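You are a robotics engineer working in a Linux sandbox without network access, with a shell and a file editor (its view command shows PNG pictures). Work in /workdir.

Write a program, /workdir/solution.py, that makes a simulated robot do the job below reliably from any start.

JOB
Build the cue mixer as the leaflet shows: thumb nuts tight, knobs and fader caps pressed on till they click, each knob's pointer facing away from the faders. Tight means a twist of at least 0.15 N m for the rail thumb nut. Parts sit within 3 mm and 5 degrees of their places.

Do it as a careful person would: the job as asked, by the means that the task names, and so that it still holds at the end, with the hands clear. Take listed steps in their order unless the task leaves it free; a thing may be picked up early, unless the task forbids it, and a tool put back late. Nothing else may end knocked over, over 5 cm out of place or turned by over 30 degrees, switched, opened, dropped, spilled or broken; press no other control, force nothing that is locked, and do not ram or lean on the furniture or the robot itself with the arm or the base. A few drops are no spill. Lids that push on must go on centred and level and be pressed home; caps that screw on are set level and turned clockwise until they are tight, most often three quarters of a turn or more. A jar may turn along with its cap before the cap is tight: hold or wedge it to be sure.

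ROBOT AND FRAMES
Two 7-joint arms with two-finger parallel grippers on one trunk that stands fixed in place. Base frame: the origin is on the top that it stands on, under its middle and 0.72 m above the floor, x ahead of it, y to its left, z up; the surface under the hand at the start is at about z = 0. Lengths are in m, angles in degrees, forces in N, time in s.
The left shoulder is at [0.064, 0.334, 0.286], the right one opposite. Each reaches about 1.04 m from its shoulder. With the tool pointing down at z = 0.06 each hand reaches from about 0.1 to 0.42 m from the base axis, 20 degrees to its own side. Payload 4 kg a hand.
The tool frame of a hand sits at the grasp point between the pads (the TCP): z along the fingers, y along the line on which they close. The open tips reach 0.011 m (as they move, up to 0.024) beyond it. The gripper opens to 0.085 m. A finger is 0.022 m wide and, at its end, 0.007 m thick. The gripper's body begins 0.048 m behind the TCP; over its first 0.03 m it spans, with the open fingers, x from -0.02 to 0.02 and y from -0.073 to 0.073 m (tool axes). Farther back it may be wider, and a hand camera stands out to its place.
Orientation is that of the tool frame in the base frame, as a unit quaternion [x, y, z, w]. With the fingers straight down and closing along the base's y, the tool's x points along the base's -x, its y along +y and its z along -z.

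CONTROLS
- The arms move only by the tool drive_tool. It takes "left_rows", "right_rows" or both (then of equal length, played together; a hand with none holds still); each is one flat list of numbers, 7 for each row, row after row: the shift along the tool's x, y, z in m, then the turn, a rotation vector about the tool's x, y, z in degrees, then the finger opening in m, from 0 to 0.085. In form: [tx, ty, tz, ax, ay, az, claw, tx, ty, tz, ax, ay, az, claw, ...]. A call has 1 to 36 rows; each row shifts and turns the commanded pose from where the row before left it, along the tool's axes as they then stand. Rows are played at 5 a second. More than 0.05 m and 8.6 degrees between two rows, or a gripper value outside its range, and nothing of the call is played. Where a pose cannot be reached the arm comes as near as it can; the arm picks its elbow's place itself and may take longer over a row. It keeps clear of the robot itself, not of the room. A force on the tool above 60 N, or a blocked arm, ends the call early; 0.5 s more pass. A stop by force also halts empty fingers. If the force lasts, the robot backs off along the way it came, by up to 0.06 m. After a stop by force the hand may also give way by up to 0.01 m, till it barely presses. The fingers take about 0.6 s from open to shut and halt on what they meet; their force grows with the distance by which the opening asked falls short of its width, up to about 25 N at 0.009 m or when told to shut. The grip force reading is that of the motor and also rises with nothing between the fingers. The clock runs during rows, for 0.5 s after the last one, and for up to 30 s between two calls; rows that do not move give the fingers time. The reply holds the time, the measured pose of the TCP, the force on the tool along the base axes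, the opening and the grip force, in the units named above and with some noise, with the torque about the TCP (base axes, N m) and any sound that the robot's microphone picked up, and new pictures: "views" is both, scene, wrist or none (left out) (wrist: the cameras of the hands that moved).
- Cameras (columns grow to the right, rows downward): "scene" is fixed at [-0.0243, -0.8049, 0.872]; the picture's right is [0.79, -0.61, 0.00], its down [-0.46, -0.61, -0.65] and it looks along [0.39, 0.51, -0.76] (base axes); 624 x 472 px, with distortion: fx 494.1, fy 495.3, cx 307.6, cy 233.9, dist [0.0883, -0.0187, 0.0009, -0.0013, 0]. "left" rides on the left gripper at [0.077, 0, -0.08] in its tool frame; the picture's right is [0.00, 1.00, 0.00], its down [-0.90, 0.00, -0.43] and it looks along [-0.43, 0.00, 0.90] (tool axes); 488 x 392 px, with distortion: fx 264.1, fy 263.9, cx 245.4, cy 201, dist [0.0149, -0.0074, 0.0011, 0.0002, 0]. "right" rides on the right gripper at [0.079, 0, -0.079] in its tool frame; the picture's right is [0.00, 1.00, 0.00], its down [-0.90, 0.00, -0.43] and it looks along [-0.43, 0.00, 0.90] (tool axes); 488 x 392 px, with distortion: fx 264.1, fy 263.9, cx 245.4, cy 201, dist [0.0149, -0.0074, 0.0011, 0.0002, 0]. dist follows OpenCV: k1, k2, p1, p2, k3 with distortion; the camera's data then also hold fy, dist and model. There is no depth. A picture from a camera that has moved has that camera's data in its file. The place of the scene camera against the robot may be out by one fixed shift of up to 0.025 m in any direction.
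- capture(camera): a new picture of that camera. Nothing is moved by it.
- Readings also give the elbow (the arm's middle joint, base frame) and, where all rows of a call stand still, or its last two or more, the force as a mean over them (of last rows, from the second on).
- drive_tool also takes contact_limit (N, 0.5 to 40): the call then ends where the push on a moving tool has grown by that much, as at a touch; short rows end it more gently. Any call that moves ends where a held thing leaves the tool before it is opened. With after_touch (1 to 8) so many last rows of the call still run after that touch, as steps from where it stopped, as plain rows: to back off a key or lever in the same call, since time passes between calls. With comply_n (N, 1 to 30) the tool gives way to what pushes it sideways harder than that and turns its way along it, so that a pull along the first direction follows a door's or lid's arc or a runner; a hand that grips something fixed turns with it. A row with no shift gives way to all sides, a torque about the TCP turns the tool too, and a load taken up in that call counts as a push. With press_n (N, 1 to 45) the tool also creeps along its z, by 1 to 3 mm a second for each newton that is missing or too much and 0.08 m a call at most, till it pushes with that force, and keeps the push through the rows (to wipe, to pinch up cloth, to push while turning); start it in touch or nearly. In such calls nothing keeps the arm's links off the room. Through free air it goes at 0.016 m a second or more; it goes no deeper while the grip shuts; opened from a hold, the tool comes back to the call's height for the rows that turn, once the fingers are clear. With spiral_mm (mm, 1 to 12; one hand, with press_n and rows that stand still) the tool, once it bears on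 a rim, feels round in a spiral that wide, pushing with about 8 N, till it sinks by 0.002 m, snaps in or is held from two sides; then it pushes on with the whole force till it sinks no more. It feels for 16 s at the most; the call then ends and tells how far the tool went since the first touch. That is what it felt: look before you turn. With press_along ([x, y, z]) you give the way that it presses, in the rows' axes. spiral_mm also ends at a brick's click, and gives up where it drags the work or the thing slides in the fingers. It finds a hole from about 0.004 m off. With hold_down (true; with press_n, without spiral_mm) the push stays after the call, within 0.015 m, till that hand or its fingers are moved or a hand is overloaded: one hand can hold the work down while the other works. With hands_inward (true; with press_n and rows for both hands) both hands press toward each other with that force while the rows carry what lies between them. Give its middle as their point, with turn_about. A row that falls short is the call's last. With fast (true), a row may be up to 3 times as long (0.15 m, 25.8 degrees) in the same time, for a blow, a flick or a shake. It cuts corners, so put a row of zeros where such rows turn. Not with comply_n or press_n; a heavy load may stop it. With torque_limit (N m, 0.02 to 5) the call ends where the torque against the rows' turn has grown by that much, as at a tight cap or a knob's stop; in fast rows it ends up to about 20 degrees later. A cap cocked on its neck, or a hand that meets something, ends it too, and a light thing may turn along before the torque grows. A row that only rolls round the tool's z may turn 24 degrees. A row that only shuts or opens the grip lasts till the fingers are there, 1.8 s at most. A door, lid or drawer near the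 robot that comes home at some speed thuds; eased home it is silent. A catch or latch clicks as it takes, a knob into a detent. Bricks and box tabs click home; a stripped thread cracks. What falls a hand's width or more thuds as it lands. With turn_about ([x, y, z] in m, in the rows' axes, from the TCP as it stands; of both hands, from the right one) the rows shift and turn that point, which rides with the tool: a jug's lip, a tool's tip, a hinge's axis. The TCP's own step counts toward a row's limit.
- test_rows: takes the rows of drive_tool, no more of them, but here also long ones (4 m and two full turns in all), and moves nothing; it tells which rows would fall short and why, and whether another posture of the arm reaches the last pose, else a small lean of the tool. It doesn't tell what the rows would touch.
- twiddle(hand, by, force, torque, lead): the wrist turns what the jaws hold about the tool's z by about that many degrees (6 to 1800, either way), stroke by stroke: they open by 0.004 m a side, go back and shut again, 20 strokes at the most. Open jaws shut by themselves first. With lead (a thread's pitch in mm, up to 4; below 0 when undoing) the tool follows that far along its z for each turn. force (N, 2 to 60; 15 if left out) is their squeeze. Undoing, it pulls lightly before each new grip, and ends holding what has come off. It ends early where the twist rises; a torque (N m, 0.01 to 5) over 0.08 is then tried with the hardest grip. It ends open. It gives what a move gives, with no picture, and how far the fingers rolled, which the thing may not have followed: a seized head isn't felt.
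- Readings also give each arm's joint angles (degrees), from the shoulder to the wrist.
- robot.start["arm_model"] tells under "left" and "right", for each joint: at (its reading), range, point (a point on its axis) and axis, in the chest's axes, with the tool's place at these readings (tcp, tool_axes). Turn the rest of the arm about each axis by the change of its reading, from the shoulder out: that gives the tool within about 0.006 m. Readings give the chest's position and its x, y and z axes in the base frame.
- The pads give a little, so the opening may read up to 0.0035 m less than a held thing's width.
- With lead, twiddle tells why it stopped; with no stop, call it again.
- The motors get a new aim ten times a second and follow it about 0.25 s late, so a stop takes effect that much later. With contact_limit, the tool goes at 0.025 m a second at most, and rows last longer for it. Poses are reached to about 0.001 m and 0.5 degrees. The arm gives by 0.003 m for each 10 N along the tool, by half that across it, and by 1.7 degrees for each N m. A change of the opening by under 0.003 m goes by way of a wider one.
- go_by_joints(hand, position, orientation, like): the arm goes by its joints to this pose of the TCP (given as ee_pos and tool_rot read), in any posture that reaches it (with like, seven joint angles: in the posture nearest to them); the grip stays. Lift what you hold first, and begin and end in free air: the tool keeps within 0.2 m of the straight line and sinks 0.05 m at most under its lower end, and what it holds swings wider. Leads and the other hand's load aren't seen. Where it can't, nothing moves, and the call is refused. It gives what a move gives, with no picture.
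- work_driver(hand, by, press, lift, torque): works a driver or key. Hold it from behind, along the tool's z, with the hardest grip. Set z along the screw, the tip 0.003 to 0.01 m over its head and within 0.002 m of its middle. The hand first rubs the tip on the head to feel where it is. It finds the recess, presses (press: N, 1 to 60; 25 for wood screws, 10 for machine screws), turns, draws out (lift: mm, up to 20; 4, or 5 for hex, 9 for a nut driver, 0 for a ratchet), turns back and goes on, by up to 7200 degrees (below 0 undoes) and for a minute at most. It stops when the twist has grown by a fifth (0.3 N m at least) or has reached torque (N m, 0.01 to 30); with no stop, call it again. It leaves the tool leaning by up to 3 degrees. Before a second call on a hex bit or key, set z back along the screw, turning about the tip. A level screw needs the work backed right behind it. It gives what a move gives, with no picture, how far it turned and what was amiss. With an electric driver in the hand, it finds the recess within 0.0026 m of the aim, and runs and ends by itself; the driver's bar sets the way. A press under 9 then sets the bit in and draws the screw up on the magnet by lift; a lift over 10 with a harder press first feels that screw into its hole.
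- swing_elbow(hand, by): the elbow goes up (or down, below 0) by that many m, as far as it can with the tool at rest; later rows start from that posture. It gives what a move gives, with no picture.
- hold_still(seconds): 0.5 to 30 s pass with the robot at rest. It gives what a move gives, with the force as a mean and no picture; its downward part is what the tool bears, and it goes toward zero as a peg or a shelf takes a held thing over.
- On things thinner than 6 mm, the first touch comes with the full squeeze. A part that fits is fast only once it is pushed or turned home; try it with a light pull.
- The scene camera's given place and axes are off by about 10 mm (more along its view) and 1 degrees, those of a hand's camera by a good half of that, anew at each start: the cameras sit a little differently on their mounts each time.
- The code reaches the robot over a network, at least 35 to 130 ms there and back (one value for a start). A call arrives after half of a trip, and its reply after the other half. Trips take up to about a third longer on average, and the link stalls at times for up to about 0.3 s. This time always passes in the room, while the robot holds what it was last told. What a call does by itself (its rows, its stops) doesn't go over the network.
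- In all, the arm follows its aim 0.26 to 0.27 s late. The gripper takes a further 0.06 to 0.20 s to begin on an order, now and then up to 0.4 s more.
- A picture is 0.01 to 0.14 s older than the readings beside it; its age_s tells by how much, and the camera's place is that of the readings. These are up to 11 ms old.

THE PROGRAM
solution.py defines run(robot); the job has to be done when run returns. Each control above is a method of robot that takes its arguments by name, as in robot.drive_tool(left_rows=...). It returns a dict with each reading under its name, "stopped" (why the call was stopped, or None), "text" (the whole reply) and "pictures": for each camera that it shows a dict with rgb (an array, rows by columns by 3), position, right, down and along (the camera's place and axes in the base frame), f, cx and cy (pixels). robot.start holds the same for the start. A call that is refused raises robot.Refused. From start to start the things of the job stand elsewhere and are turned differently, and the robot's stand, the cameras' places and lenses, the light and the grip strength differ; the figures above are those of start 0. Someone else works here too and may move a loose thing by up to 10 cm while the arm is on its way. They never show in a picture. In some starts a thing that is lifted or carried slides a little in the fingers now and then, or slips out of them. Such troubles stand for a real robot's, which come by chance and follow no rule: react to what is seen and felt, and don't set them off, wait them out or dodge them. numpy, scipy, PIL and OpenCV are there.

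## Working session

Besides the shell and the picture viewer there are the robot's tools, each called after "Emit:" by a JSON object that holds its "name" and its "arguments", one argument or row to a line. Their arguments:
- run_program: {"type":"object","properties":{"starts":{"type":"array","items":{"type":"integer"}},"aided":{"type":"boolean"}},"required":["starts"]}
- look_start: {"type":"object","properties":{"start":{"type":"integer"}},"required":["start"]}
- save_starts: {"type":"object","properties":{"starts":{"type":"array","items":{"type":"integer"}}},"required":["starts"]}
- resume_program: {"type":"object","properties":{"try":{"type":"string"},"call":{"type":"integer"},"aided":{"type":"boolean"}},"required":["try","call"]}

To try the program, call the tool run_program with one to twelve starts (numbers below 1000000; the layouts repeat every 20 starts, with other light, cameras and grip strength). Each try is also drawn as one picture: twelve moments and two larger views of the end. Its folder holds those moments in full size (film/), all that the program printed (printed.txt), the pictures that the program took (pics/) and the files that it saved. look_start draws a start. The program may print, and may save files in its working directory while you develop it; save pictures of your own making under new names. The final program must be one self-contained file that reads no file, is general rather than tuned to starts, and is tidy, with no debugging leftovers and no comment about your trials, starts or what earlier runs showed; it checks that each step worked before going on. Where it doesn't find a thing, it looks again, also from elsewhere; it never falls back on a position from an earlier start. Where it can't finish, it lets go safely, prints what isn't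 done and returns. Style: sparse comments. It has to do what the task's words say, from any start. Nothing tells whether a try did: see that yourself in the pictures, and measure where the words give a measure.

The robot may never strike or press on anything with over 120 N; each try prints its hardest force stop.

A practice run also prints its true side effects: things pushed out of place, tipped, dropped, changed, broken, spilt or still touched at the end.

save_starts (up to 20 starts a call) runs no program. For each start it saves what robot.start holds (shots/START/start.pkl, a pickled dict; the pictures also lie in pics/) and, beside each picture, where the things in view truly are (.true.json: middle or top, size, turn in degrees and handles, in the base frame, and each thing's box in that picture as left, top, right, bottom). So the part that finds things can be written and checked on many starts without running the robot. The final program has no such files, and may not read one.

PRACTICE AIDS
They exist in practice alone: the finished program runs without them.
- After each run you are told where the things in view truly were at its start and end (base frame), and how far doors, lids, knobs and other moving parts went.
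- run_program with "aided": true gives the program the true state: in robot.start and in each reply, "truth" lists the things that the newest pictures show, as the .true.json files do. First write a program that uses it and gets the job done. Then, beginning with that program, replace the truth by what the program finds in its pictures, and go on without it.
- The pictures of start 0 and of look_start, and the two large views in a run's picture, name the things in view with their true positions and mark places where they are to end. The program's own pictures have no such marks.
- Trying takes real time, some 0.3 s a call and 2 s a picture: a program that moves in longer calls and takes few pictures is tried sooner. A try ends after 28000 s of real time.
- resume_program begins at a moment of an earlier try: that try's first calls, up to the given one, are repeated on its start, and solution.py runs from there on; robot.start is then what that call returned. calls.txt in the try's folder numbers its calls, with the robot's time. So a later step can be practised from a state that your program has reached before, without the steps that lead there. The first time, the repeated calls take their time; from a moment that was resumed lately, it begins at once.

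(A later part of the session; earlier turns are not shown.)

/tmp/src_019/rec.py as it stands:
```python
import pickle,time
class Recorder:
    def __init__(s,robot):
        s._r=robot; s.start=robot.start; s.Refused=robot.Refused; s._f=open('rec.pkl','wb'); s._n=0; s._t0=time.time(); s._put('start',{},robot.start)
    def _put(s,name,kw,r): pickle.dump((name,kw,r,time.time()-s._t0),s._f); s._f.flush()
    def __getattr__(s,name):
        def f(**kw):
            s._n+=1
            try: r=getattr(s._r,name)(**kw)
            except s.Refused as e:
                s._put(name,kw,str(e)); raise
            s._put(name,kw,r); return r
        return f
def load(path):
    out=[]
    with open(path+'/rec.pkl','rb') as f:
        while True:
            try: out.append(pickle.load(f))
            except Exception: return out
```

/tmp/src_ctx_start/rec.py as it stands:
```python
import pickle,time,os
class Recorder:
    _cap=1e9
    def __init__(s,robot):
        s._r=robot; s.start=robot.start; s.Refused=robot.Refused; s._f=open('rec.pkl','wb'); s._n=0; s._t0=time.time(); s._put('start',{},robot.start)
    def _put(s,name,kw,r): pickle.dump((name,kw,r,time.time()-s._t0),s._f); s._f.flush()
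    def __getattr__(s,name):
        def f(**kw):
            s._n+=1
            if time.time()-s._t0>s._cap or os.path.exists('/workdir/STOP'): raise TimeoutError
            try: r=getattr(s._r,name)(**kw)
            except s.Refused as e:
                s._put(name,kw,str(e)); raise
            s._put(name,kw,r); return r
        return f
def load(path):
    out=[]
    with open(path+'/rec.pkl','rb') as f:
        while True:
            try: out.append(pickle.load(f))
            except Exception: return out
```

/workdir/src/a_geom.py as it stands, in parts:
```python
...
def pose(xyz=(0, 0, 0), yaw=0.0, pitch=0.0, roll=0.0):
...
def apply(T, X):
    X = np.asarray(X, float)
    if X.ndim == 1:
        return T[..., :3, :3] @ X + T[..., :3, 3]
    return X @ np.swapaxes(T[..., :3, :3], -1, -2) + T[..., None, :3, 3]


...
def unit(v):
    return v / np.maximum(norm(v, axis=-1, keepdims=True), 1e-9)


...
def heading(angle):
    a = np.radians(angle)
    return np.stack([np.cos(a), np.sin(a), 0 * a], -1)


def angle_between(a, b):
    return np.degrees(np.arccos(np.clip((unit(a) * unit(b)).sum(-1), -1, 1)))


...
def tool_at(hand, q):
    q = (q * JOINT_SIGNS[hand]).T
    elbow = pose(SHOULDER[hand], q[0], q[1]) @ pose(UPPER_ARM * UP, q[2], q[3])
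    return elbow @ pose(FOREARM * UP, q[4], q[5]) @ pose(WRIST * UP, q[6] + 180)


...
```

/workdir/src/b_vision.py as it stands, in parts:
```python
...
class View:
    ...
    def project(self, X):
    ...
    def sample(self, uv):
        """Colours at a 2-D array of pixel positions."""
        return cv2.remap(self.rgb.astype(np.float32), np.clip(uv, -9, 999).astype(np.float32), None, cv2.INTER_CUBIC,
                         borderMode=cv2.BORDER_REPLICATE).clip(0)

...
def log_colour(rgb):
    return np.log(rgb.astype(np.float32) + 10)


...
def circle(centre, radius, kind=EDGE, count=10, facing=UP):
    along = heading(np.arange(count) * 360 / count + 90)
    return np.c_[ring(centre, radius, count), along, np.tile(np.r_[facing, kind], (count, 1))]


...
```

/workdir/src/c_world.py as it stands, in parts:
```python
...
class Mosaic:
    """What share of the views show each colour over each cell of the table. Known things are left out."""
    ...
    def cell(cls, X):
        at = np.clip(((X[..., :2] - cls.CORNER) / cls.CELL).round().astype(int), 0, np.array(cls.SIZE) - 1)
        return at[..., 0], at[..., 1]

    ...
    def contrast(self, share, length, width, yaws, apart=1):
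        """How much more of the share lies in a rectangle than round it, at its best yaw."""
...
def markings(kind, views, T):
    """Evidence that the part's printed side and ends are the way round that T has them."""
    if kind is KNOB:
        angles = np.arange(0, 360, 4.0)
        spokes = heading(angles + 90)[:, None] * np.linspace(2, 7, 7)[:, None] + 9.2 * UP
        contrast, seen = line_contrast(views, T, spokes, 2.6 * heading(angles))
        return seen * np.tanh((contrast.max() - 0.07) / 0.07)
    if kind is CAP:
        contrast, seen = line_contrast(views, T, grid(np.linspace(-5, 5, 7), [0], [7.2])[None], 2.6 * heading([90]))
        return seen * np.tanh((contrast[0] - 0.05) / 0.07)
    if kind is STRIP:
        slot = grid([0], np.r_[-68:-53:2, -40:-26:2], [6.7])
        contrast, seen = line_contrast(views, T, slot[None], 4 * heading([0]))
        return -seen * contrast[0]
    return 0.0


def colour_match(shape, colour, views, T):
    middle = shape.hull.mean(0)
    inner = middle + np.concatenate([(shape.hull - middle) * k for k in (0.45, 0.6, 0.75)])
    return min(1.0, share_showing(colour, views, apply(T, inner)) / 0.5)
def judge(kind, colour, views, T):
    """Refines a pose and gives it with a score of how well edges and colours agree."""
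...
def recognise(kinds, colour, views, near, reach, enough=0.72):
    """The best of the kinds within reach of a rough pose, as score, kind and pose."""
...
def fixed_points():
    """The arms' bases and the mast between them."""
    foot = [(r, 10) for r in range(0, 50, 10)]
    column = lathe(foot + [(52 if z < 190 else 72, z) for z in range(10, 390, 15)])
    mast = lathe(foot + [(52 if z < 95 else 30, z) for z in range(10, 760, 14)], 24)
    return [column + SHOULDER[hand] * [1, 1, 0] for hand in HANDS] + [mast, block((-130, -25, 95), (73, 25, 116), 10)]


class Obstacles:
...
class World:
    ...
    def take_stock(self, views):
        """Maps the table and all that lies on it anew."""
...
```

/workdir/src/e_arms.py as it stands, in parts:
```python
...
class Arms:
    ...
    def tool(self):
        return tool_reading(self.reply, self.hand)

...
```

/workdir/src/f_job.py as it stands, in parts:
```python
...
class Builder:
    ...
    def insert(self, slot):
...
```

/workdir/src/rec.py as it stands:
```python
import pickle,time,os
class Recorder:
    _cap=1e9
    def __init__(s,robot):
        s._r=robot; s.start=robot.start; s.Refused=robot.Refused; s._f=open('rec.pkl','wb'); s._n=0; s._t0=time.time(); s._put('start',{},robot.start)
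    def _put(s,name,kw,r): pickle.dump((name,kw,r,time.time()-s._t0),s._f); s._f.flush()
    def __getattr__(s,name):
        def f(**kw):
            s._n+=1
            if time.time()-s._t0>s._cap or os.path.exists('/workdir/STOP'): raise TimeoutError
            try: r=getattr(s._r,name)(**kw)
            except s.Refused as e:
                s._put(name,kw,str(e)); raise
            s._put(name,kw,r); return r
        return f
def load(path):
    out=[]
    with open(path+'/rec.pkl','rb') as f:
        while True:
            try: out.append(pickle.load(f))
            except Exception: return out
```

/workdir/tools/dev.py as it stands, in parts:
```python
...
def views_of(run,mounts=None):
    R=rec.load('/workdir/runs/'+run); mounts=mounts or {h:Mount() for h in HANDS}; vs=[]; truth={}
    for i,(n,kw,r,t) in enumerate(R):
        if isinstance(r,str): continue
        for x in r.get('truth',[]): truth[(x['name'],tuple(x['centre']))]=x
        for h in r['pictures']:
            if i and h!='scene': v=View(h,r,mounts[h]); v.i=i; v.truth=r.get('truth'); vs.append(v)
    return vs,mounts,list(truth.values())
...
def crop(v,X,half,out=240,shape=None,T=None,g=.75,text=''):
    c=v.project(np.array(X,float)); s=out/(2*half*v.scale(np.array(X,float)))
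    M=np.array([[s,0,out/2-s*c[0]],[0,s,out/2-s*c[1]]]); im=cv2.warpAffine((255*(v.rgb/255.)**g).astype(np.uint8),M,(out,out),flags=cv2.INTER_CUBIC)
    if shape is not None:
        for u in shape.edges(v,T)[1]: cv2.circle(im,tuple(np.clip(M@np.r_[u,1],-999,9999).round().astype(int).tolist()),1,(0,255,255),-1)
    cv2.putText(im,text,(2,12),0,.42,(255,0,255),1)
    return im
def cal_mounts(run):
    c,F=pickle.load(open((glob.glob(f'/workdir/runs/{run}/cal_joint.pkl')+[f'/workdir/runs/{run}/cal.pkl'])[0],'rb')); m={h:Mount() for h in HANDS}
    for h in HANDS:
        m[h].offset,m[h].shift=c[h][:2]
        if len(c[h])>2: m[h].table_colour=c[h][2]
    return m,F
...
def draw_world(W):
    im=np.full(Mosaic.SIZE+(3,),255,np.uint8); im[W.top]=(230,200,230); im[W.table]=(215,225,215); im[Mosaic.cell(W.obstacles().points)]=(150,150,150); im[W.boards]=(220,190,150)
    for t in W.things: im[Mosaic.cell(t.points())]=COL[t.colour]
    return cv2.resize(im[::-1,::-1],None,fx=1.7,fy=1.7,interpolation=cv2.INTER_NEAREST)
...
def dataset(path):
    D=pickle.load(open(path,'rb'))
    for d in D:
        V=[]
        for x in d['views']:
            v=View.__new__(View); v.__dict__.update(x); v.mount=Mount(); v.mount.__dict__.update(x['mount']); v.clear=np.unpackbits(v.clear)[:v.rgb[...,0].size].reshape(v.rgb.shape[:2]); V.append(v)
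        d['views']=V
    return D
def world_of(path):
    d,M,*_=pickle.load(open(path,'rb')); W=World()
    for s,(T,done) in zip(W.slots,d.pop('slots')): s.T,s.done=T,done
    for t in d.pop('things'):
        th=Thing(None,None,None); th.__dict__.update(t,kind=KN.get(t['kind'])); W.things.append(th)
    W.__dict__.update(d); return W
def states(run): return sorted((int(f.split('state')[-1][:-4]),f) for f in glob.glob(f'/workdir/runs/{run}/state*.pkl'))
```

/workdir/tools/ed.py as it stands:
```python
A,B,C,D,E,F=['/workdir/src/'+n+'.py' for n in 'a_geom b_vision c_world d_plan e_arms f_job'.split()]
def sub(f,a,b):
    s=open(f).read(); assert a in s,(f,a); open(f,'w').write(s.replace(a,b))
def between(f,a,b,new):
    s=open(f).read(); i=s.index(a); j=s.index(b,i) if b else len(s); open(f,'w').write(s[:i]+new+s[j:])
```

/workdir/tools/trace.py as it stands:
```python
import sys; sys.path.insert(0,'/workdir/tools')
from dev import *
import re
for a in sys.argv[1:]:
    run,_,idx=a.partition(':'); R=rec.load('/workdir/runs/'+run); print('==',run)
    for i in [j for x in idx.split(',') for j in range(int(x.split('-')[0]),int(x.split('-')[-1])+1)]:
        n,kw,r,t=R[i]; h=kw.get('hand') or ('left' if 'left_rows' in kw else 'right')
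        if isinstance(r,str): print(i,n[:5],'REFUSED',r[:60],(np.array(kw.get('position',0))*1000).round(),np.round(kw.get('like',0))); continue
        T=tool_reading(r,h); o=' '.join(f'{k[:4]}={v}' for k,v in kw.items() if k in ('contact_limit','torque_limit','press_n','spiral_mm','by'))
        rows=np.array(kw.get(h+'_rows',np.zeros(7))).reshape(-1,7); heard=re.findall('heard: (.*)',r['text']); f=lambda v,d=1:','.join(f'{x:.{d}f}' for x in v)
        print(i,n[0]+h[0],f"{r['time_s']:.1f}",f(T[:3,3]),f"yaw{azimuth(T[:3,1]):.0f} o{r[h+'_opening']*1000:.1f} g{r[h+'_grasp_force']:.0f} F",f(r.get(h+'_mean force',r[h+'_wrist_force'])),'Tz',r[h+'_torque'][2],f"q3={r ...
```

```bash
cd /workdir; awk -F'[][]' '$2>=440 && $2<=730' runs/025_start54/log.txt | cut -c1-150; python3 tools/trace.py 025_start54:452-500,525-534 | cut -c1-170
```

```text
[445] DONE brass thumb nut at (104, 82) 1246.0 real 1067
[452] inspect brass True thumb nut [ 672. -626.    8.] 0
[452] pick right lean 0 open 12 to [ 432. -198.   58.]
[457]   ! take_part Slipped the thumb nut slipped out
[457]   ! fit Slipped the thumb nut slipped out
[457] free_hand
[468] mixer [ 316.28 -262.65] 67.18
[468] on_mixer []
[468] search_near
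[483] inspect brass True thumb nut [ 594. -323.   13.] 0
[483] pick right lean 0 open 12 to [ 432. -199.   58.]
[493] push True calls 2 h -2.3
[493] screw_down
[513]   ! screw_down Setback the thumb nut did not get tight
[513]   ! insert Setback the thumb nut did not get tight
[513]   ! fit Setback the thumb nut did not get tight
[513] free_hand
[522] inspect brass True thumb nut [ 432. -199.   53.] 0
[522] pick left lean 0 open 12 to [ 432. -199.   58.]
[530] push True calls 2 h -4.6
[530] screw_down
[549]   ! screw_down Setback the thumb nut did not get tight
[549]   ! insert Setback the thumb nut did not get tight
[549]   ! fit Setback the thumb nut did not get tight
[549] free_hand
[557] inspect brass True thumb nut [ 432. -199.   53.] 0
[557] pick left lean 0 open 12 to [ 432. -199.   58.]
[565] push True calls 2 h -4.8
[565] screw_down
[584]   ! screw_down Setback the thumb nut did not get tight
[584]   ! insert Setback the thumb nut did not get tight
[584]   ! fit Setback the thumb nut did not get tight
[584] free_hand
[593] inspect brass True thumb nut [ 433. -198.   54.] 0
[593] pick right lean 0 open 12 to [ 432. -199.   58.]
[601] push True calls 2 h -3.5
[601] screw_down
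[620]   ! screw_down Setback the thumb nut did not get tight
[620]   ! insert Setback the thumb nut did not get tight
[620]   ! fit Setback the thumb nut did not get tight
[620] free_hand
[628] inspect brass True thumb nut [ 432. -199.   58.] 180
[628] pick left lean 120 open 12 to [ 476. -116.   11.]
[634] set_down
[646] inspect brass True thumb nut [ 475. -118.   11.] 90
[646] pick right lean 60 open 12 to [476. -92.   8.]
[651] set_down
[653]   ! set_down Setback go_by_joints was refused: it found no way there; nothing moved
[653]   ! take_part Setback go_by_joints was refused: it found no way there; nothing moved
[653]   ! fit Setback go_by_joints was refused: it found no way there; nothing moved
[653] free_hand
[654] set_down
[666] inspect brass True thumb nut [ 474. -118.   11.] 90
[666] pick right lean 60 open 12 to [ 500. -116.    8.]
[671] set_down
[684] inspect brass True thumb nut [ 500. -115.    8.] 0
[684] pick left lean 0 open 12 to [ 432. -199.   58.]
[694] push True calls 2 h 5.4
[694] screw_down
[729] DONE brass thumb nut at (104, -82) 2146.0 real 1873
== 025_start54
452 dr 1258.4 741.4,-562.8,105.7 yaw-150 o29.6 g0 F -0.2,0.2,0.0 Tz -0.01 q3=3   PIC
453 gr 1261.2 672.1,-626.3,107.2 yaw-122 o29.6 g0 F -0.2,-0.7,0.8 Tz 0.02 q3=0   
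454 dr 1265.0 671.6,-626.2,28.4 yaw-122 o33.6 g0 F 0.7,-0.3,0.0 Tz 0.01 q3=0 cont=5  
455 dr 1266.0 671.6,-626.3,28.6 yaw-122 o21.8 g21 F 0.0,0.1,0.1 Tz -0.01 q3=0   
456 dr 1268.1 671.2,-626.4,106.5 yaw-122 o21.8 g22 F -0.3,0.2,-0.9 Tz -0.02 q3=0   
457 gr 1271.8 456.8,-207.8,108.2 yaw-75 o16.6 g0 F 0.9,1.2,-0.4 Tz 0.0 q3=-0  stopped: the held thing left the tool 
458 dr 1272.8 457.5,-208.7,108.2 yaw-75 o22.4 g0 F 0.2,-0.1,-0.1 Tz 0.01 q3=-0   
459 dr 1274.3 457.6,-209.3,150.1 yaw-75 o22.4 g0 F -1.1,0.4,-0.6 Tz 0.0 q3=-0   
460 gr 1279.9 24.1,-668.4,360.4 yaw174 o22.4 g0 F -0.1,0.1,0.3 Tz 0.0 q3=12   
461 gl 1288.5 214.4,-150.8,253.7 yaw-90 o4.1 g0 F 0.3,0.6,0.3 Tz 0.0 q3=-1   
462 dl 1289.3 214.7,-150.6,253.8 yaw-90 o4.1 g0 F -0.2,0.3,0.1 Tz 0.0 q3=-1   PIC
463 gl 1298.9 464.1,-230.2,253.4 yaw150 o4.1 g0 F 0.2,0.2,-0.9 Tz -0.02 q3=-3   
464 dl 1299.8 464.0,-230.2,253.3 yaw150 o4.1 g0 F -0.0,-0.2,-0.1 Tz 0.02 q3=-3   PIC
465 gl 1302.3 455.4,-145.5,224.0 yaw130 o4.1 g0 F 0.1,-1.0,-0.3 Tz 0.03 q3=-3   
466 dl 1303.1 455.3,-145.7,223.6 yaw130 o4.1 g0 F 0.1,-0.3,0.1 Tz 0.04 q3=-3   PIC
467 gl 1309.3 205.5,-275.5,273.0 yaw-170 o4.1 g0 F 1.0,0.3,-0.9 Tz 0.02 q3=0   
468 dl 1310.2 205.6,-275.4,272.9 yaw-170 o4.1 g0 F -0.1,0.1,-0.1 Tz 0.01 q3=0   PIC
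469 gl 1323.3 24.7,668.1,360.5 yaw6 o4.1 g0 F -0.8,-0.7,-0.5 Tz 0.02 q3=9   
470 gr 1326.7 357.2,-416.6,298.4 yaw-90 o22.4 g0 F -0.5,0.6,-0.3 Tz -0.01 q3=0   
471 dr 1327.5 357.2,-417.0,298.5 yaw-90 o22.4 g0 F -0.0,0.2,0.1 Tz 0.02 q3=0   PIC
472 gr 1333.4 357.4,-105.3,298.6 yaw-90 o22.4 g0 F -0.6,0.6,0.1 Tz 0.02 q3=-14   
473 dr 1334.2 357.4,-105.6,298.7 yaw-90 o22.4 g0 F 0.1,0.2,0.2 Tz 0.01 q3=-14   PIC
474 gr 1338.3 578.4,-92.9,171.4 yaw-180 o22.4 g0 F -0.7,-0.1,0.9 Tz 0.01 q3=3   
475 dr 1339.2 578.3,-93.0,171.6 yaw-180 o22.4 g0 F 0.2,0.0,0.1 Tz -0.02 q3=3   PIC
476 gr 1342.0 640.6,-252.6,318.1 yaw-170 o22.4 g0 F 0.1,0.1,0.4 Tz 0.02 q3=-1   
477 dr 1342.8 640.6,-252.5,317.7 yaw-170 o22.4 g0 F -0.1,0.0,0.0 Tz -0.01 q3=-1   PIC
478 gr 1345.0 700.4,-286.8,86.2 yaw-180 o22.4 g0 F 0.2,0.4,-0.4 Tz 0.01 q3=2   
479 dr 1345.8 700.6,-286.9,86.6 yaw-180 o22.4 g0 F 0.0,0.2,-0.0 Tz 0.0 q3=2   PIC
480 gr 1348.1 537.7,-224.7,80.9 yaw-180 o22.4 g0 F -0.4,1.1,0.2 Tz -0.01 q3=0   
481 dr 1348.9 537.8,-224.8,80.5 yaw180 o22.4 g0 F 0.2,0.4,0.2 Tz 0.01 q3=0   PIC
482 gr 1352.9 505.6,-400.0,87.1 yaw-120 o22.4 g0 F 1.2,-0.5,0.4 Tz -0.02 q3=0   
483 dr 1353.7 505.8,-400.0,86.9 yaw-120 o22.4 g0 F 0.0,0.2,-0.1 Tz 0.02 q3=0   PIC
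484 gr 1358.9 594.3,-322.4,106.9 yaw-119 o22.4 g0 F -0.1,-0.4,0.2 Tz 0.0 q3=-1   
485 dr 1362.5 594.4,-322.7,35.1 yaw-119 o32.9 g0 F -0.6,0.1,0.0 Tz -0.04 q3=-0 cont=5  
486 dr 1363.7 594.4,-322.7,35.0 yaw-119 o21.5 g21 F 0.2,-0.2,-0.0 Tz -0.01 q3=-0   
487 dr 1365.8 595.5,-322.4,107.8 yaw-119 o21.5 g21 F -0.6,0.6,0.1 Tz -0.01 q3=-0   
488 gr 1367.8 431.4,-198.0,107.2 yaw-106 o21.5 g21 F 0.6,-0.7,-1.1 Tz 0.03 q3=-1   
489 dr 1369.2 432.8,-198.2,107.2 yaw-106 o21.5 g42 F 0.4,0.0,-0.5 Tz 0.02 q3=-1   
490 dr 1370.5 432.1,-199.1,91.7 yaw-106 o21.5 g42 F -0.3,0.2,-0.2 Tz 0.0 q3=-1 cont=3.5  
491 dr 1371.3 432.3,-199.0,92.2 yaw-106 o21.5 g43 F 0.0,0.3,-0.5 Tz 0.01 q3=-1   PIC
492 dr 1372.1 432.1,-198.9,90.9 yaw-106 o21.5 g42 F -0.2,-0.4,-0.1 Tz -0.02 q3=-1 cont=3.5  
493 dr 1375.2 432.5,-198.0,76.9 yaw-106 o21.5 g43 F -0.4,-0.4,0.5 Tz 0.03 q3=-1 cont=3.5  
494 dr 1376.5 432.4,-198.0,76.5 yaw-106 o21.5 g23 F -0.2,0.0,-0.2 Tz -0.01 q3=-1   
495 dr 1378.8 431.8,-197.5,79.2 yaw135 o21.5 g23 F -0.2,-1.2,-0.5 Tz 0.0 q3=46 torq=0.1  
496 dr 1383.0 433.1,-197.1,78.6 yaw20 o29.9 g0 F 0.8,0.4,-0.3 Tz -0.03 q3=-58   
497 dr 1384.4 432.0,-198.9,79.5 yaw20 o21.4 g21 F -0.8,-0.8,0.0 Tz 0.03 q3=-58   
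498 dr 1388.1 432.8,-198.0,79.6 yaw134 o21.4 g21 F 0.0,-0.1,0.1 Tz -0.04 q3=66 torq=0.1  
499 dr 1392.2 432.5,-199.0,79.6 yaw20 o29.7 g0 F -0.2,-0.4,-0.9 Tz -0.01 q3=-61   
500 dr 1393.4 431.8,-198.0,79.4 yaw20 o22.0 g44 F -0.7,-1.4,1.1 Tz 0.01 q3=-61   
525 dl 1502.9 432.2,-199.1,75.6 yaw-162 o22.0 g21 F 0.3,0.1,0.2 Tz 0.01 q3=-2   
526 dl 1503.7 432.3,-199.1,75.4 yaw-162 o22.0 g42 F -0.0,0.3,0.1 Tz 0.02 q3=-2   
527 dl 1504.7 432.1,-199.0,74.6 yaw-150 o22.0 g42 F 0.2,-0.4,0.3 Tz 0.03 q3=0 cont=3.5  
528 dl 1505.5 432.1,-199.0,74.6 yaw-150 o22.0 g43 F -0.1,0.1,0.1 Tz -0.05 q3=0   PIC
529 dl 1506.4 432.1,-198.9,74.6 yaw-150 o22.0 g42 F -0.9,-0.2,1.0 Tz -0.01 q3=0 cont=3.5  
530 dl 1507.2 432.1,-198.9,74.6 yaw-150 o22.0 g42 F 0.1,0.1,-0.2 Tz 0.0 q3=0 cont=3.5  
531 dl 1508.7 432.1,-198.9,74.5 yaw-150 o22.0 g23 F -0.1,-0.3,0.2 Tz 0.01 q3=0   
532 dl 1511.4 432.3,-198.4,78.2 yaw84 o22.0 g22 F -1.3,0.1,-0.3 Tz 0.02 q3=-43 torq=0.1  
533 dl 1516.4 431.5,-199.8,78.3 yaw-24 o29.6 g0 F 0.5,-0.2,0.1 Tz -0.02 q3=54   
534 dl 1517.6 432.1,-198.6,80.0 yaw-24 o22.2 g22 F -0.6,-0.6,0.1 Tz 0.0 q3=54   
```

```bash
cd /workdir; cat > /tmp/n1.py <<'E'
import sys; sys.path.insert(0,'/workdir/tools')
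from dev import *
run='025_start54'; m,F=cal_mounts(run); vs,m,tr=views_of(run,m)
ims=[]
for (a,b,P) in [(478,483,(594,-323,10)),(516,522,(432,-199,57)),(622,628,(432,-199,57)),(446,452,(672,-626,8))]:
    V=[v for v in vs if a<=v.i<=b]
    for roll in (0,180):
        best=(0,None)
        for dz in (-5,-2.5,0,2.5,5):
            s,T=judge(NUT,'brass',V,pose(np.array(P)+dz*UP,roll=roll))
            if s>best[0]: best=(s,T)
        print(a,roll,round(best[0],2),best[1][:3,3],angle_between(best[1][:3,2],UP).round())
    print('  rec',[(round(s,2),T[:3,3],T[2,2]) for s,k,T in [recognise([NUT],'brass',V,pose(P),12)]])
    ims+=[crop(v,P,22,260,text=str(v.i)) for v in V]
mont(ims,6)
E
python3 /tmp/n1.py; cat tools/sh.py
```

```text
478 0 0.7 [ 594.26 -322.91   12.79] 1.0
478 180 0.68 [ 594.29 -322.9    17.31] 179.0
  rec [(0.71, array([ 594.21, -322.96,   12.79]), np.float64(1.0))]
516 0 0.72 [ 431.46 -198.62   53.5 ] 0.0
516 180 0.67 [ 431.49 -198.73   57.88] 180.0
  rec [(0.7, array([ 431.47, -198.61,   53.54]), np.float64(1.0))]
622 0 0.67 [ 432.21 -198.89   53.63] 4.0
622 180 0.64 [ 432.11 -198.67   58.19] 180.0
  rec [(0.69, array([ 432.22, -198.81,   53.79]), np.float64(1.0))]
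446 0 0.79 [ 671.67 -626.17    7.89] 0.0
446 180 0.46 [ 671.4  -625.75   12.19] 173.0
  rec [(0.77, array([ 671.63, -626.16,    7.5 ]), np.float64(1.0))]
import pickle,sys,numpy as np,cv2
from PIL import Image
def grid(ims,n,out):
    h=max(i.shape[0] for i in ims); w=max(i.shape[1] for i in ims)
    ims=[np.pad(i,((0,h-i.shape[0]),(0,w-i.shape[1]),(0,0))) for i in ims]
    while len(ims)%n: ims.append(np.zeros_like(ims[0]))
    Image.fromarray(np.vstack([np.hstack(ims[i:i+n]) for i in range(0,len(ims),n)])).save(out)
if __name__=='__main__':
    S=pickle.load(open(sys.argv[1]+'/shots.pkl','rb'))
    sc=float(sys.argv[2]); n=int(sys.argv[3]); idx=[int(a) for a in sys.argv[4:]] or range(len(S))
    ims=[]
    for i in idx:
        name,h,r=S[i]
        im=cv2.resize(r['pictures'][h]['rgb'],None,fx=sc,fy=sc,interpolation=cv2.INTER_CUBIC)
        cv2.putText(im,f'{i} {name}',(5,20),0,0.6,(255,0,255),2)
        ims.append(im)
    grid(ims,n,'/workdir/my/z.png')Traceback (most recent call last):
  File "/tmp/n1.py", line 15, in <module>
    mont(ims,6)
    ~~~~^^^^^^^
TypeError: grid() missing 1 required positional argument: 'out'
```

View /workdir/my/z.png

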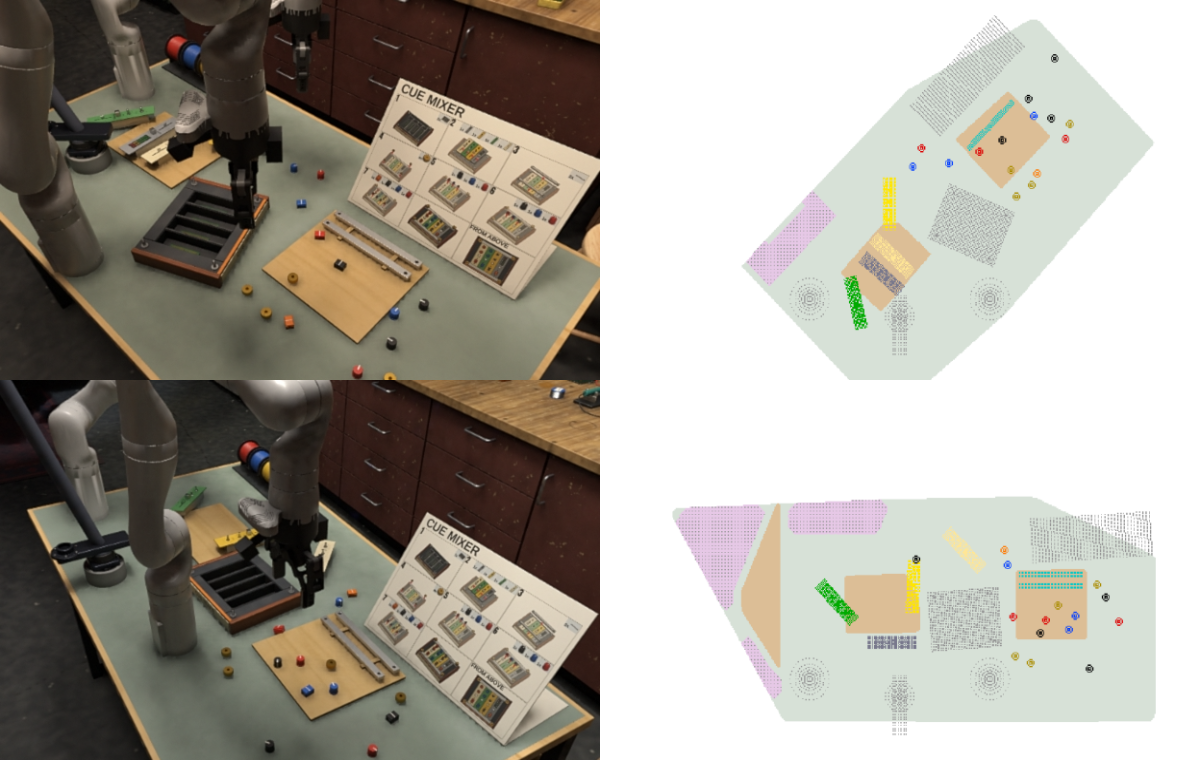

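```bash
cd /workdir; sed -i 's/^def grid(ims,n,out):/def grid(ims,n,out="\/workdir\/my\/z.png"):/' tools/sh.py; python3 /tmp/n1.py >/dev/null; ls -la data
```

```text
total 510304
drwxr-xr-x  2 agent agent      4096 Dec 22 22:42 .
drwxr-xr-x 10 agent agent      4096 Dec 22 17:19 ..
-rw-r--r--  1 agent agent 151504234 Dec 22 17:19 d17.pkl
-rw-r--r--  1 agent agent 224561237 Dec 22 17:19 d19.pkl
-rw-r--r--  1 agent agent  95042707 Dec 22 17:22 h19.pkl
-rw-r--r--  1 agent agent   2272350 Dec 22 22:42 hops.pkl
-rw-r--r--  1 agent agent  16775935 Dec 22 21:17 kh20.pkl
-rw-r--r--  1 agent agent  32378747 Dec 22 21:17 ks20.pkl
```

View /workdir/my/z.png

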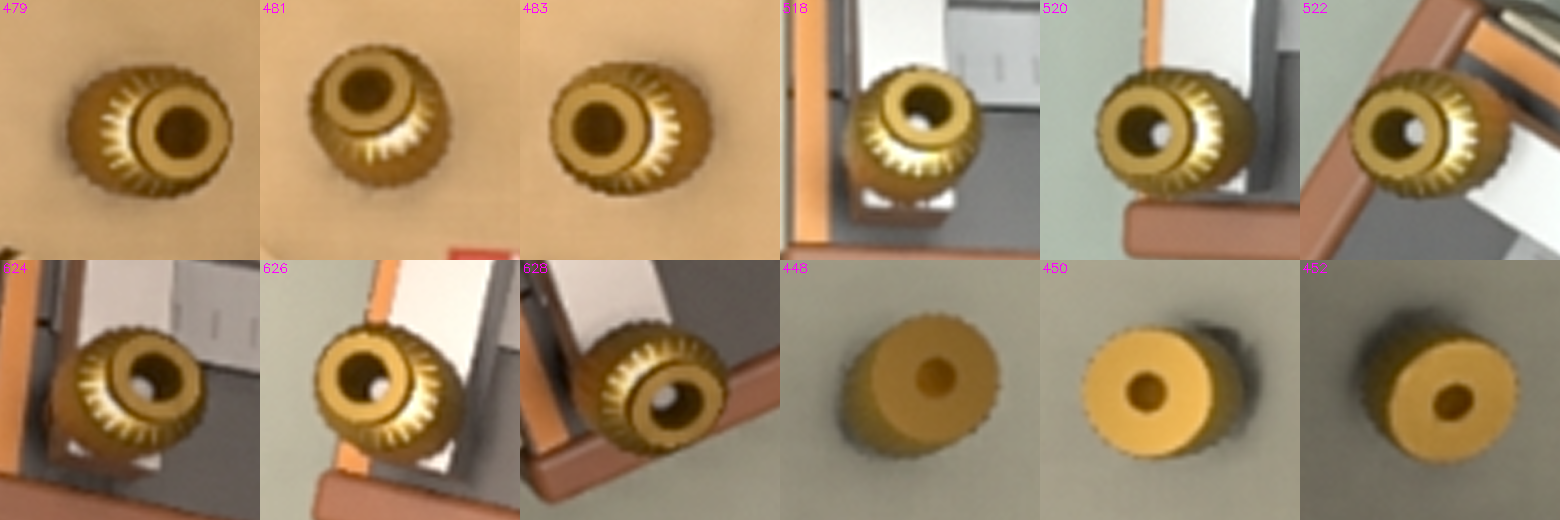

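```bash
cd /workdir; cat > /tmp/n2.py <<'E'
import sys; sys.path.insert(0,'/workdir/tools')
from dev import *
def plain(views,T):
    out=[]
    spokes=heading(np.arange(0,360,15))[:,None]*np.linspace(5,9,6)[:,None]+7.5*UP
    for v in views:
        facing=unit(v.eye-T[:3,3])@T[:3,2]
        if facing>0.4:
            g=log_colour(v.sample(v.project(apply(T,spokes)))).mean(2)
            out.append((np.ptp(g,axis=1).mean(),g.std()))
    return np.mean(out,0) if out else None
res=[]
for f in ('d17','d19'):
    for d in dataset(f'data/{f}.pkl'):
        if d['colour']=='brass' and d['truth'] and len(d['views'])>1:
            P=np.array(d['truth']['centre'])*1000
            if d['truth']['tilt']<5:
                s,T=judge(NUT,'brass',d['views'],pose(P)); res.append(plain(d['views'],T))
            else:
                s,k,T=recognise([NUT],'brass',d['views'],pose(P),6); print('tilt',d['truth']['tilt'],angle_between(T[:3,2],UP).round(),plain(d['views'],T),plain(d['views'],judge(NUT,'brass',d['views'],T@pose(roll=180))[1]))
res=np.array(res); print(len(res),np.percentile(res,[0,50,90,99,100],axis=0).round(3).T.tolist())
run='025_start54'; m,F=cal_mounts(run); vs,m,tr=views_of(run,m)
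for (a,b,P) in [(478,483,(594,-323,13)),(516,522,(432,-199,53.5)),(551,557,(432,-199,53.5)),(587,593,(432,-199,53.5)),(622,628,(432,-199,53.5))]:
    V=[v for v in vs if a<=v.i<=b]
    s,T=judge(NUT,'brass',V,pose(P)); print(a,plain(V,T))
E
python3 /tmp/n2.py
```

```text
tilt 51 53.0 [0.06 0.03] None
tilt 46 45.0 [0.13 0.05] None
tilt 90 90.0 [0.08 0.13] None
tilt 51 51.0 [0.09 0.04] None
tilt 46 45.0 [0.09 0.04] None
tilt 45 46.0 [0.08 0.04] None
tilt 180 180.0 None [1.1  0.55]
tilt 180 180.0 None [1.07 0.53]
tilt 180 180.0 None [1.04 0.51]
tilt 180 180.0 None [1.11 0.51]
tilt 180 180.0 None [1.08 0.5 ]
tilt 180 180.0 None [1.11 0.53]
tilt 180 180.0 None [1.  0.5]
tilt 180 180.0 None [1.02 0.48]
tilt 180 180.0 None [1.09 0.52]
tilt 180 180.0 None [1.09 0.51]
tilt 180 180.0 None [1.04 0.5 ]
tilt 180 180.0 None [1.1  0.52]
tilt 90 90.0 [0.07 0.09] None
tilt 90 90.0 [0.07 0.09] None
tilt 90 90.0 [0.1  0.11] None
tilt 90 90.0 [0.08 0.12] None
tilt 180 180.0 None [1.02 0.49]
tilt 180 180.0 None [0.98 0.49]
30 [[0.035, 0.045, 0.055, 0.065, 0.067], [0.045, 0.057, 0.062, 0.063, 0.063]]
478 [1.12 0.51]
516 [1.13 0.55]
551 [1.16 0.56]
587 [1.21 0.55]
622 [1.2  0.53]
```

```bash
cd /workdir; python3 - <<'E'
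exec(open('tools/ed.py').read())
sub(C,'''        return -seen * contrast[0]
    return 0.0
''','''        return -seen * contrast[0]
    if kind is NUT:
        spokes = apply(T, heading(np.arange(0, 360, 15))[:, None] * np.linspace(5, 9, 6)[:, None] + 7.5 * UP)
        return sum(0.3 * np.tanh((0.45 - np.ptp(log_colour(view.sample(view.project(spokes))), axis=1).mean()) / 0.2)
                   for view in views if unit(view.eye - T[:3, 3]) @ T[:3, 2] > 0.4)
    return 0.0
''')
E
cat tools/hops.py; cat /tmp/h1.py
```

```text
import sys; sys.path.insert(0,'/workdir/tools')
from dev import *
import os
D=pickle.load(open('/workdir/data/hops.pkl','rb')) if os.path.exists('/workdir/data/hops.pkl') else {}
for run in sys.argv[1:]:
    run=run.split('/')[-1]; R=rec.load('/workdir/runs/'+run); last=R[0][2]
    for i,(n,kw,r,t) in enumerate(R):
        if n=='go_by_joints':
            h=kw['hand']; o=HANDS[h=='left']
            D[run,i]=dict(h=h,a=np.array(last[h+'_joint angles']),like=np.array(kw['like']),b=None if isinstance(r,str) else np.array(r[h+'_joint angles']),why=r if isinstance(r,str) else r['stopped'],g=last[h+'_grasp_force'],op=last[h+'_opening']*1000,other=np.array(last[o+'_joint angles']),dt=None if isinstance(r,str) else r['time_s']-last['time_s'])
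        if not isinstance(r,str): last=r
pickle.dump(D,open('/workdir/data/hops.pkl','wb'))
import sys; sys.path.insert(0,'/workdir/tools')
from dev import *
D=pickle.load(open('/workdir/data/hops.pkl','rb'))
ok=[d for d in D.values() if not d['why']]; print(len(D),len(ok),'cross',sum(d['a'][5]*d['like'][5]<0 for d in ok),'far from like',sum(abs(d['b']-d['like']).max()>25 for d in ok))
seen=set()
for k,d in D.items():
    if d['why'] and 'left the' not in d['why'] or not d['why'] and abs(d['b']-d['like']).max()>40:
        key=(k[0],tuple((d['like']//15)[[0,3,6]]))
        if key in seen or (k[0]=='025_start56' and k[1]>1903): continue
        seen.add(key); T=tool_at(d['h'],np.linspace(d['a'],d['like'],41)); P=T[:,:3,3]; u=unit(P[-1]-P[0]); s=np.clip((P-P[0])@u,0,norm(P[-1]-P[0])); lean=angle_between(T[:,:3,2],-UP)
        print(k[0][1:3]+k[0][-2:],k[1],d['h'][0],(d['why'] or 'other')[:8],'held'*int(d['g']>5),'dev %.0f sink %.0f'%(norm(P-P[0]-s[:,None]*u,axis=1).max(),min(P[0,2],P[-1,2])-P[:,2].min()),'lean %.0f %.0f'%(lean[0],lean[-1]),d['a'].round().astype(int).tolist(),d['like'].round().astype(int).tolist())
```

```bash
cd /workdir; cat > /tmp/h2.py <<'E'
import sys; sys.path.insert(0,'/workdir/tools')
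from dev import *
D=pickle.load(open('/workdir/data/hops.pkl','rb'))
fx=Obstacles(fixed_points(),[])
rows=[]; seen=set()
for k,d in D.items():
    T=tool_at(d['h'],np.linspace(d['a'],d['like'],21)); P=T[:,:3,3]; u=unit(P[-1]-P[0]); s=np.clip((P-P[0])@u,0,norm(P[-1]-P[0]))
    dev=norm(P-P[0]-s[:,None]*u,axis=1).max(); sink=min(P[0,2],P[-1,2])-P[:,2].min(); dq=abs(d['like']-d['a']).max()
    if not d['why']: rows.append((dev,sink,dq,d['dt'],abs(d['b']-d['a']).max()))
    elif 'left the' not in d['why']:
        key=(k[0],tuple((d['like']//15)[[0,3,6]]))
        if key in seen: continue
        seen.add(key)
        print(k[0][1:3]+k[0][-2:],k[1],d['h'][0],d['why'][:20],'held'*int(d['g']>5),'dev %.0f sink %.0f'%(dev,sink),'z %.0f %.0f'%(P[0,2],P[-1,2]),'fix %.0f'%fx.tree.query(P)[0].min(),d['a'].round().astype(int).tolist(),d['like'].round().astype(int).tolist(),'' if d['b'] is None else d['b'].round().astype(int).tolist())
R=np.array(rows); print(len(R))
for lo,hi in [(0,50),(50,100),(100,150),(150,180),(180,200),(200,250),(250,999)]:
    r=R[(R[:,0]>=lo)&(R[:,0]<hi)&(R[:,1]<40)&(R[:,4]>40)]
    print('dev',lo,hi,len(r),np.percentile(r[:,4]/(r[:,3]-1),[0,5,50,95]).round(1) if len(r) else '')
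for lo,hi in [(0,10),(10,30),(30,45),(45,55),(55,200)]:
    r=R[(R[:,1]>=lo)&(R[:,1]<hi)&(R[:,0]<180)&(R[:,4]>40)]
    print('sink',lo,hi,len(r),np.percentile(r[:,4]/(r[:,3]-1),[0,5,50,95]).round(1) if len(r) else '')
E
python3 /tmp/h2.py
```

```text
1942 2007 r it found no way ther held dev 16 sink 0 z 112 86 fix 379 [-1, 28, 0, 115, 31, 31, 95] [-18, 39, 0, 114, 61, -16, 31] 
1943 655 l it found no way ther held dev 173 sink 23 z 105 98 fix 308 [54, 41, 0, 101, -61, 9, 144] [20, 58, 0, 116, 72, -70, -6] 
1944 748 r it found no way ther held dev 78 sink 32 z 195 98 fix 279 [24, 2, 4, 134, 8, 22, 54] [-34, 59, 0, 133, 87, -72, 13] 
2047 453 l it found no way ther held dev 129 sink 39 z 268 260 fix 318 [-6, 18, -1, 99, -31, 55, -132] [17, 24, 0, 130, 85, -61, -28] 
2048 197 r it found no way ther  dev 7 sink 0 z 292 371 fix 32 [65, 46, 4, 46, -26, 88, 69] [81, 38, 0, 40, -3, 97, 38] 
2554 92 l stopped (left hand):  dev 382 sink 0 z 360 117 fix 268 [-92, 4, 4, 93, 0, 83, 0] [15, 30, 0, 133, 74, -35, -24] [2, 23, -2, 138, 54, 24, -17]
2554 94 l it found no way ther  dev 206 sink 0 z 111 147 fix 244 [3, 18, 1, 136, 41, 29, -3] [75, 71, 0, 28, 35, 106, -123] 
2554 653 r it found no way ther held dev 32 sink 0 z 69 102 fix 359 [38, 30, 1, 134, -40, -11, -52] [66, 48, 0, 125, -88, -59, 9] 
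2556 54 l it found no way ther  dev 2 sink 0 z 346 365 fix 38 [76, 29, 2, 61, -5, 88, 56] [84, 32, 0, 52, -1, 91, 16] 
2556 401 l it found no way ther  dev 329 sink 0 z 154 267 fix 102 [75, 14, -4, 131, -18, 56, 154] [-138, -9, 0, 129, 26, 68, -114] 
2556 407 l it found no way ther  dev 315 sink 0 z 172 299 fix 93 [-141, 20, 0, 132, 36, 62, -156] [41, -10, 0, 122, -26, 73, 108] 
2556 408 l it found no way ther  dev 250 sink 0 z 172 257 fix 58 [-141, 20, 0, 132, 36, 62, -156] [16, 10, 0, 122, -29, 81, 148] 
2556 409 l it found no way ther  dev 363 sink 0 z 172 257 fix 130 [-141, 20, 0, 132, 36, 62, -156] [49, 27, 0, 96, -19, 95, 156] 
2556 410 l it found no way ther  dev 439 sink 0 z 172 257 fix 91 [-141, 20, 0, 132, 36, 62, -156] [66, 36, 0, 80, -17, 102, 156] 
2556 872 l it found no way ther  dev 290 sink 0 z 154 267 fix 90 [64, 13, -1, 133, -22, 54, 150] [-129, -9, 0, 128, 24, 72, -121] 
2556 873 l it found no way ther  dev 333 sink 10 z 154 138 fix 99 [64, 13, -1, 133, -22, 54, 150] [-143, 26, 0, 133, 47, 54, -157] 
2556 874 l it found no way ther  dev 342 sink 0 z 154 260 fix 92 [64, 13, -1, 133, -22, 54, 150] [-143, 8, 0, 124, 38, 74, -137] 
2556 1720 l stopped (left hand):  dev 82 sink 76 z 121 121 fix 411 [12, 28, 0, 139, -2, -28, 0] [-13, 61, 0, 56, -42, 78, 117] [7, 30, -2, 124, -6, -5, 21]
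2556 1779 r it found no way ther  dev 561 sink 2 z 298 370 fix 110 [68, 30, -3, 73, -22, 86, 112] [-146, -1, 0, 111, 34, 95, -128] 
2556 1902 r stopped (right hand)  dev 192 sink 0 z 339 201 fix 394 [-7, 55, 2, 27, 40, 90, -78] [-55, 14, 0, 133, 69, -17, -49] [-43, 18, 4, 112, 55, -1, -51]
2556 1903 r stopped (right hand)  dev 17 sink 0 z 289 181 fix 368 [-43, 18, 4, 112, 55, -1, -51] [-62, 15, 0, 138, 63, -23, -36] [-49, 14, 5, 120, 55, -13, -41]
2556 1904 r stopped (right hand)  dev 102 sink 0 z 295 121 fix 374 [-49, 14, 5, 120, 55, -13, -41] [-9, 30, 0, 133, -81, -36, 25] [-16, 20, 9, 124, -50, -27, 19]
2556 1905 r stopped (right hand)  dev 36 sink 13 z 259 121 fix 479 [-16, 20, 9, 124, -50, -27, 19] [-70, 42, 0, 101, -61, 49, 127] [-12, 22, 21, 118, -63, -8, 46]
2556 1952 r stopped (right hand)  dev 34 sink 0 z 299 121 fix 322 [-95, 29, 0, 75, -10, 99, 155] [-129, 62, 0, 53, -36, 89, 128] [-123, 56, -1, 55, -30, 93, 132]
2556 2088 l it found no way ther  dev 6 sink 0 z 370 502 fix 48 [67, 11, -3, 97, -44, 57, 81] [80, 28, 0, 42, -25, 89, 41] 
2558 107 l it found no way ther held dev 48 sink 21 z 166 165 fix 134 [-61, 13, 2, 133, -26, 58, -29] [21, 30, 0, 103, 33, 61, 53] 
5461
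dev 0 50 2166 [ 1.3 17.5 21.  25.5]
dev 50 100 400 [ 5.8 17.9 21.7 25. ]
dev 100 150 168 [ 5.1  8.7 20.8 24.1]
dev 150 180 59 [ 8.5 16.9 20.4 23.6]
dev 180 200 23 [13.4 18.9 20.9 23.5]
dev 200 250 50 [12.8 14.6 20.6 23.4]
dev 250 999 275 [ 8.2 12.5 20.2 23.4]
sink 0 10 2643 [ 1.3 17.  21.1 25.4]
sink 10 30 122 [12.2 18.9 20.4 22.1]
sink 30 45 33 [13.9 19.5 20.4 21.2]
sink 45 55 5 [20.2 20.2 20.4 20.7]
sink 55 200 16 [14.6 17.3 20.4 21. ]
```

```bash
cd /workdir; grep -n "survey" runs/025_start56/log.txt | tr '\n' ' '; cat > /tmp/h3.py <<'E'
import sys; sys.path.insert(0,'/workdir/tools')
from dev import *
import re
run='025_start56'; m,F=cal_mounts(run); vs,m,tr=views_of(run,m)
S=[int(x) for x in re.findall(r'\[(\d+)\] survey',open(f'runs/{run}/log.txt').read())]
D=pickle.load(open('/workdir/data/hops.pkl','rb'))
ims=[]
for call in (1720,1902):
    s=max(x for x in S if x<call); V=[v for v in vs if s<v.i<s+45 and abs(v.tool[2,3]-360)<3]
    W=world_of([f for n,f in states(run) if n<call][-1]); W.take_stock(V); print(call,s,len(V))
    im=draw_world(W)
    for c in range(call,call+(1 if call==1720 else 4)):
        d=D[run,c]
        for T in tool_at(d['h'],np.linspace(d['a'],d['like'],21)):
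            i,j=Mosaic.cell(T[:3,3]); cv2.circle(im,(int((549-j)*1.7),int((329-i)*1.7)),1,(255,0,0),-1)
        i,j=Mosaic.cell(tool_at(d['h'],d['b'][None])[0,:3,3]); cv2.circle(im,(int((549-j)*1.7),int((329-i)*1.7)),4,(0,0,255),1)
    ims.append(im)
mont(ims,2)
E
python3 /tmp/h3.py
```

```text
1:[2] survey 25:[187] survey 62:[430] survey 65:[474] survey 101:[674] survey 104:[718] survey 188:[1290] survey 207:[1463] survey 1720 1463 16
1902 1463 16
```

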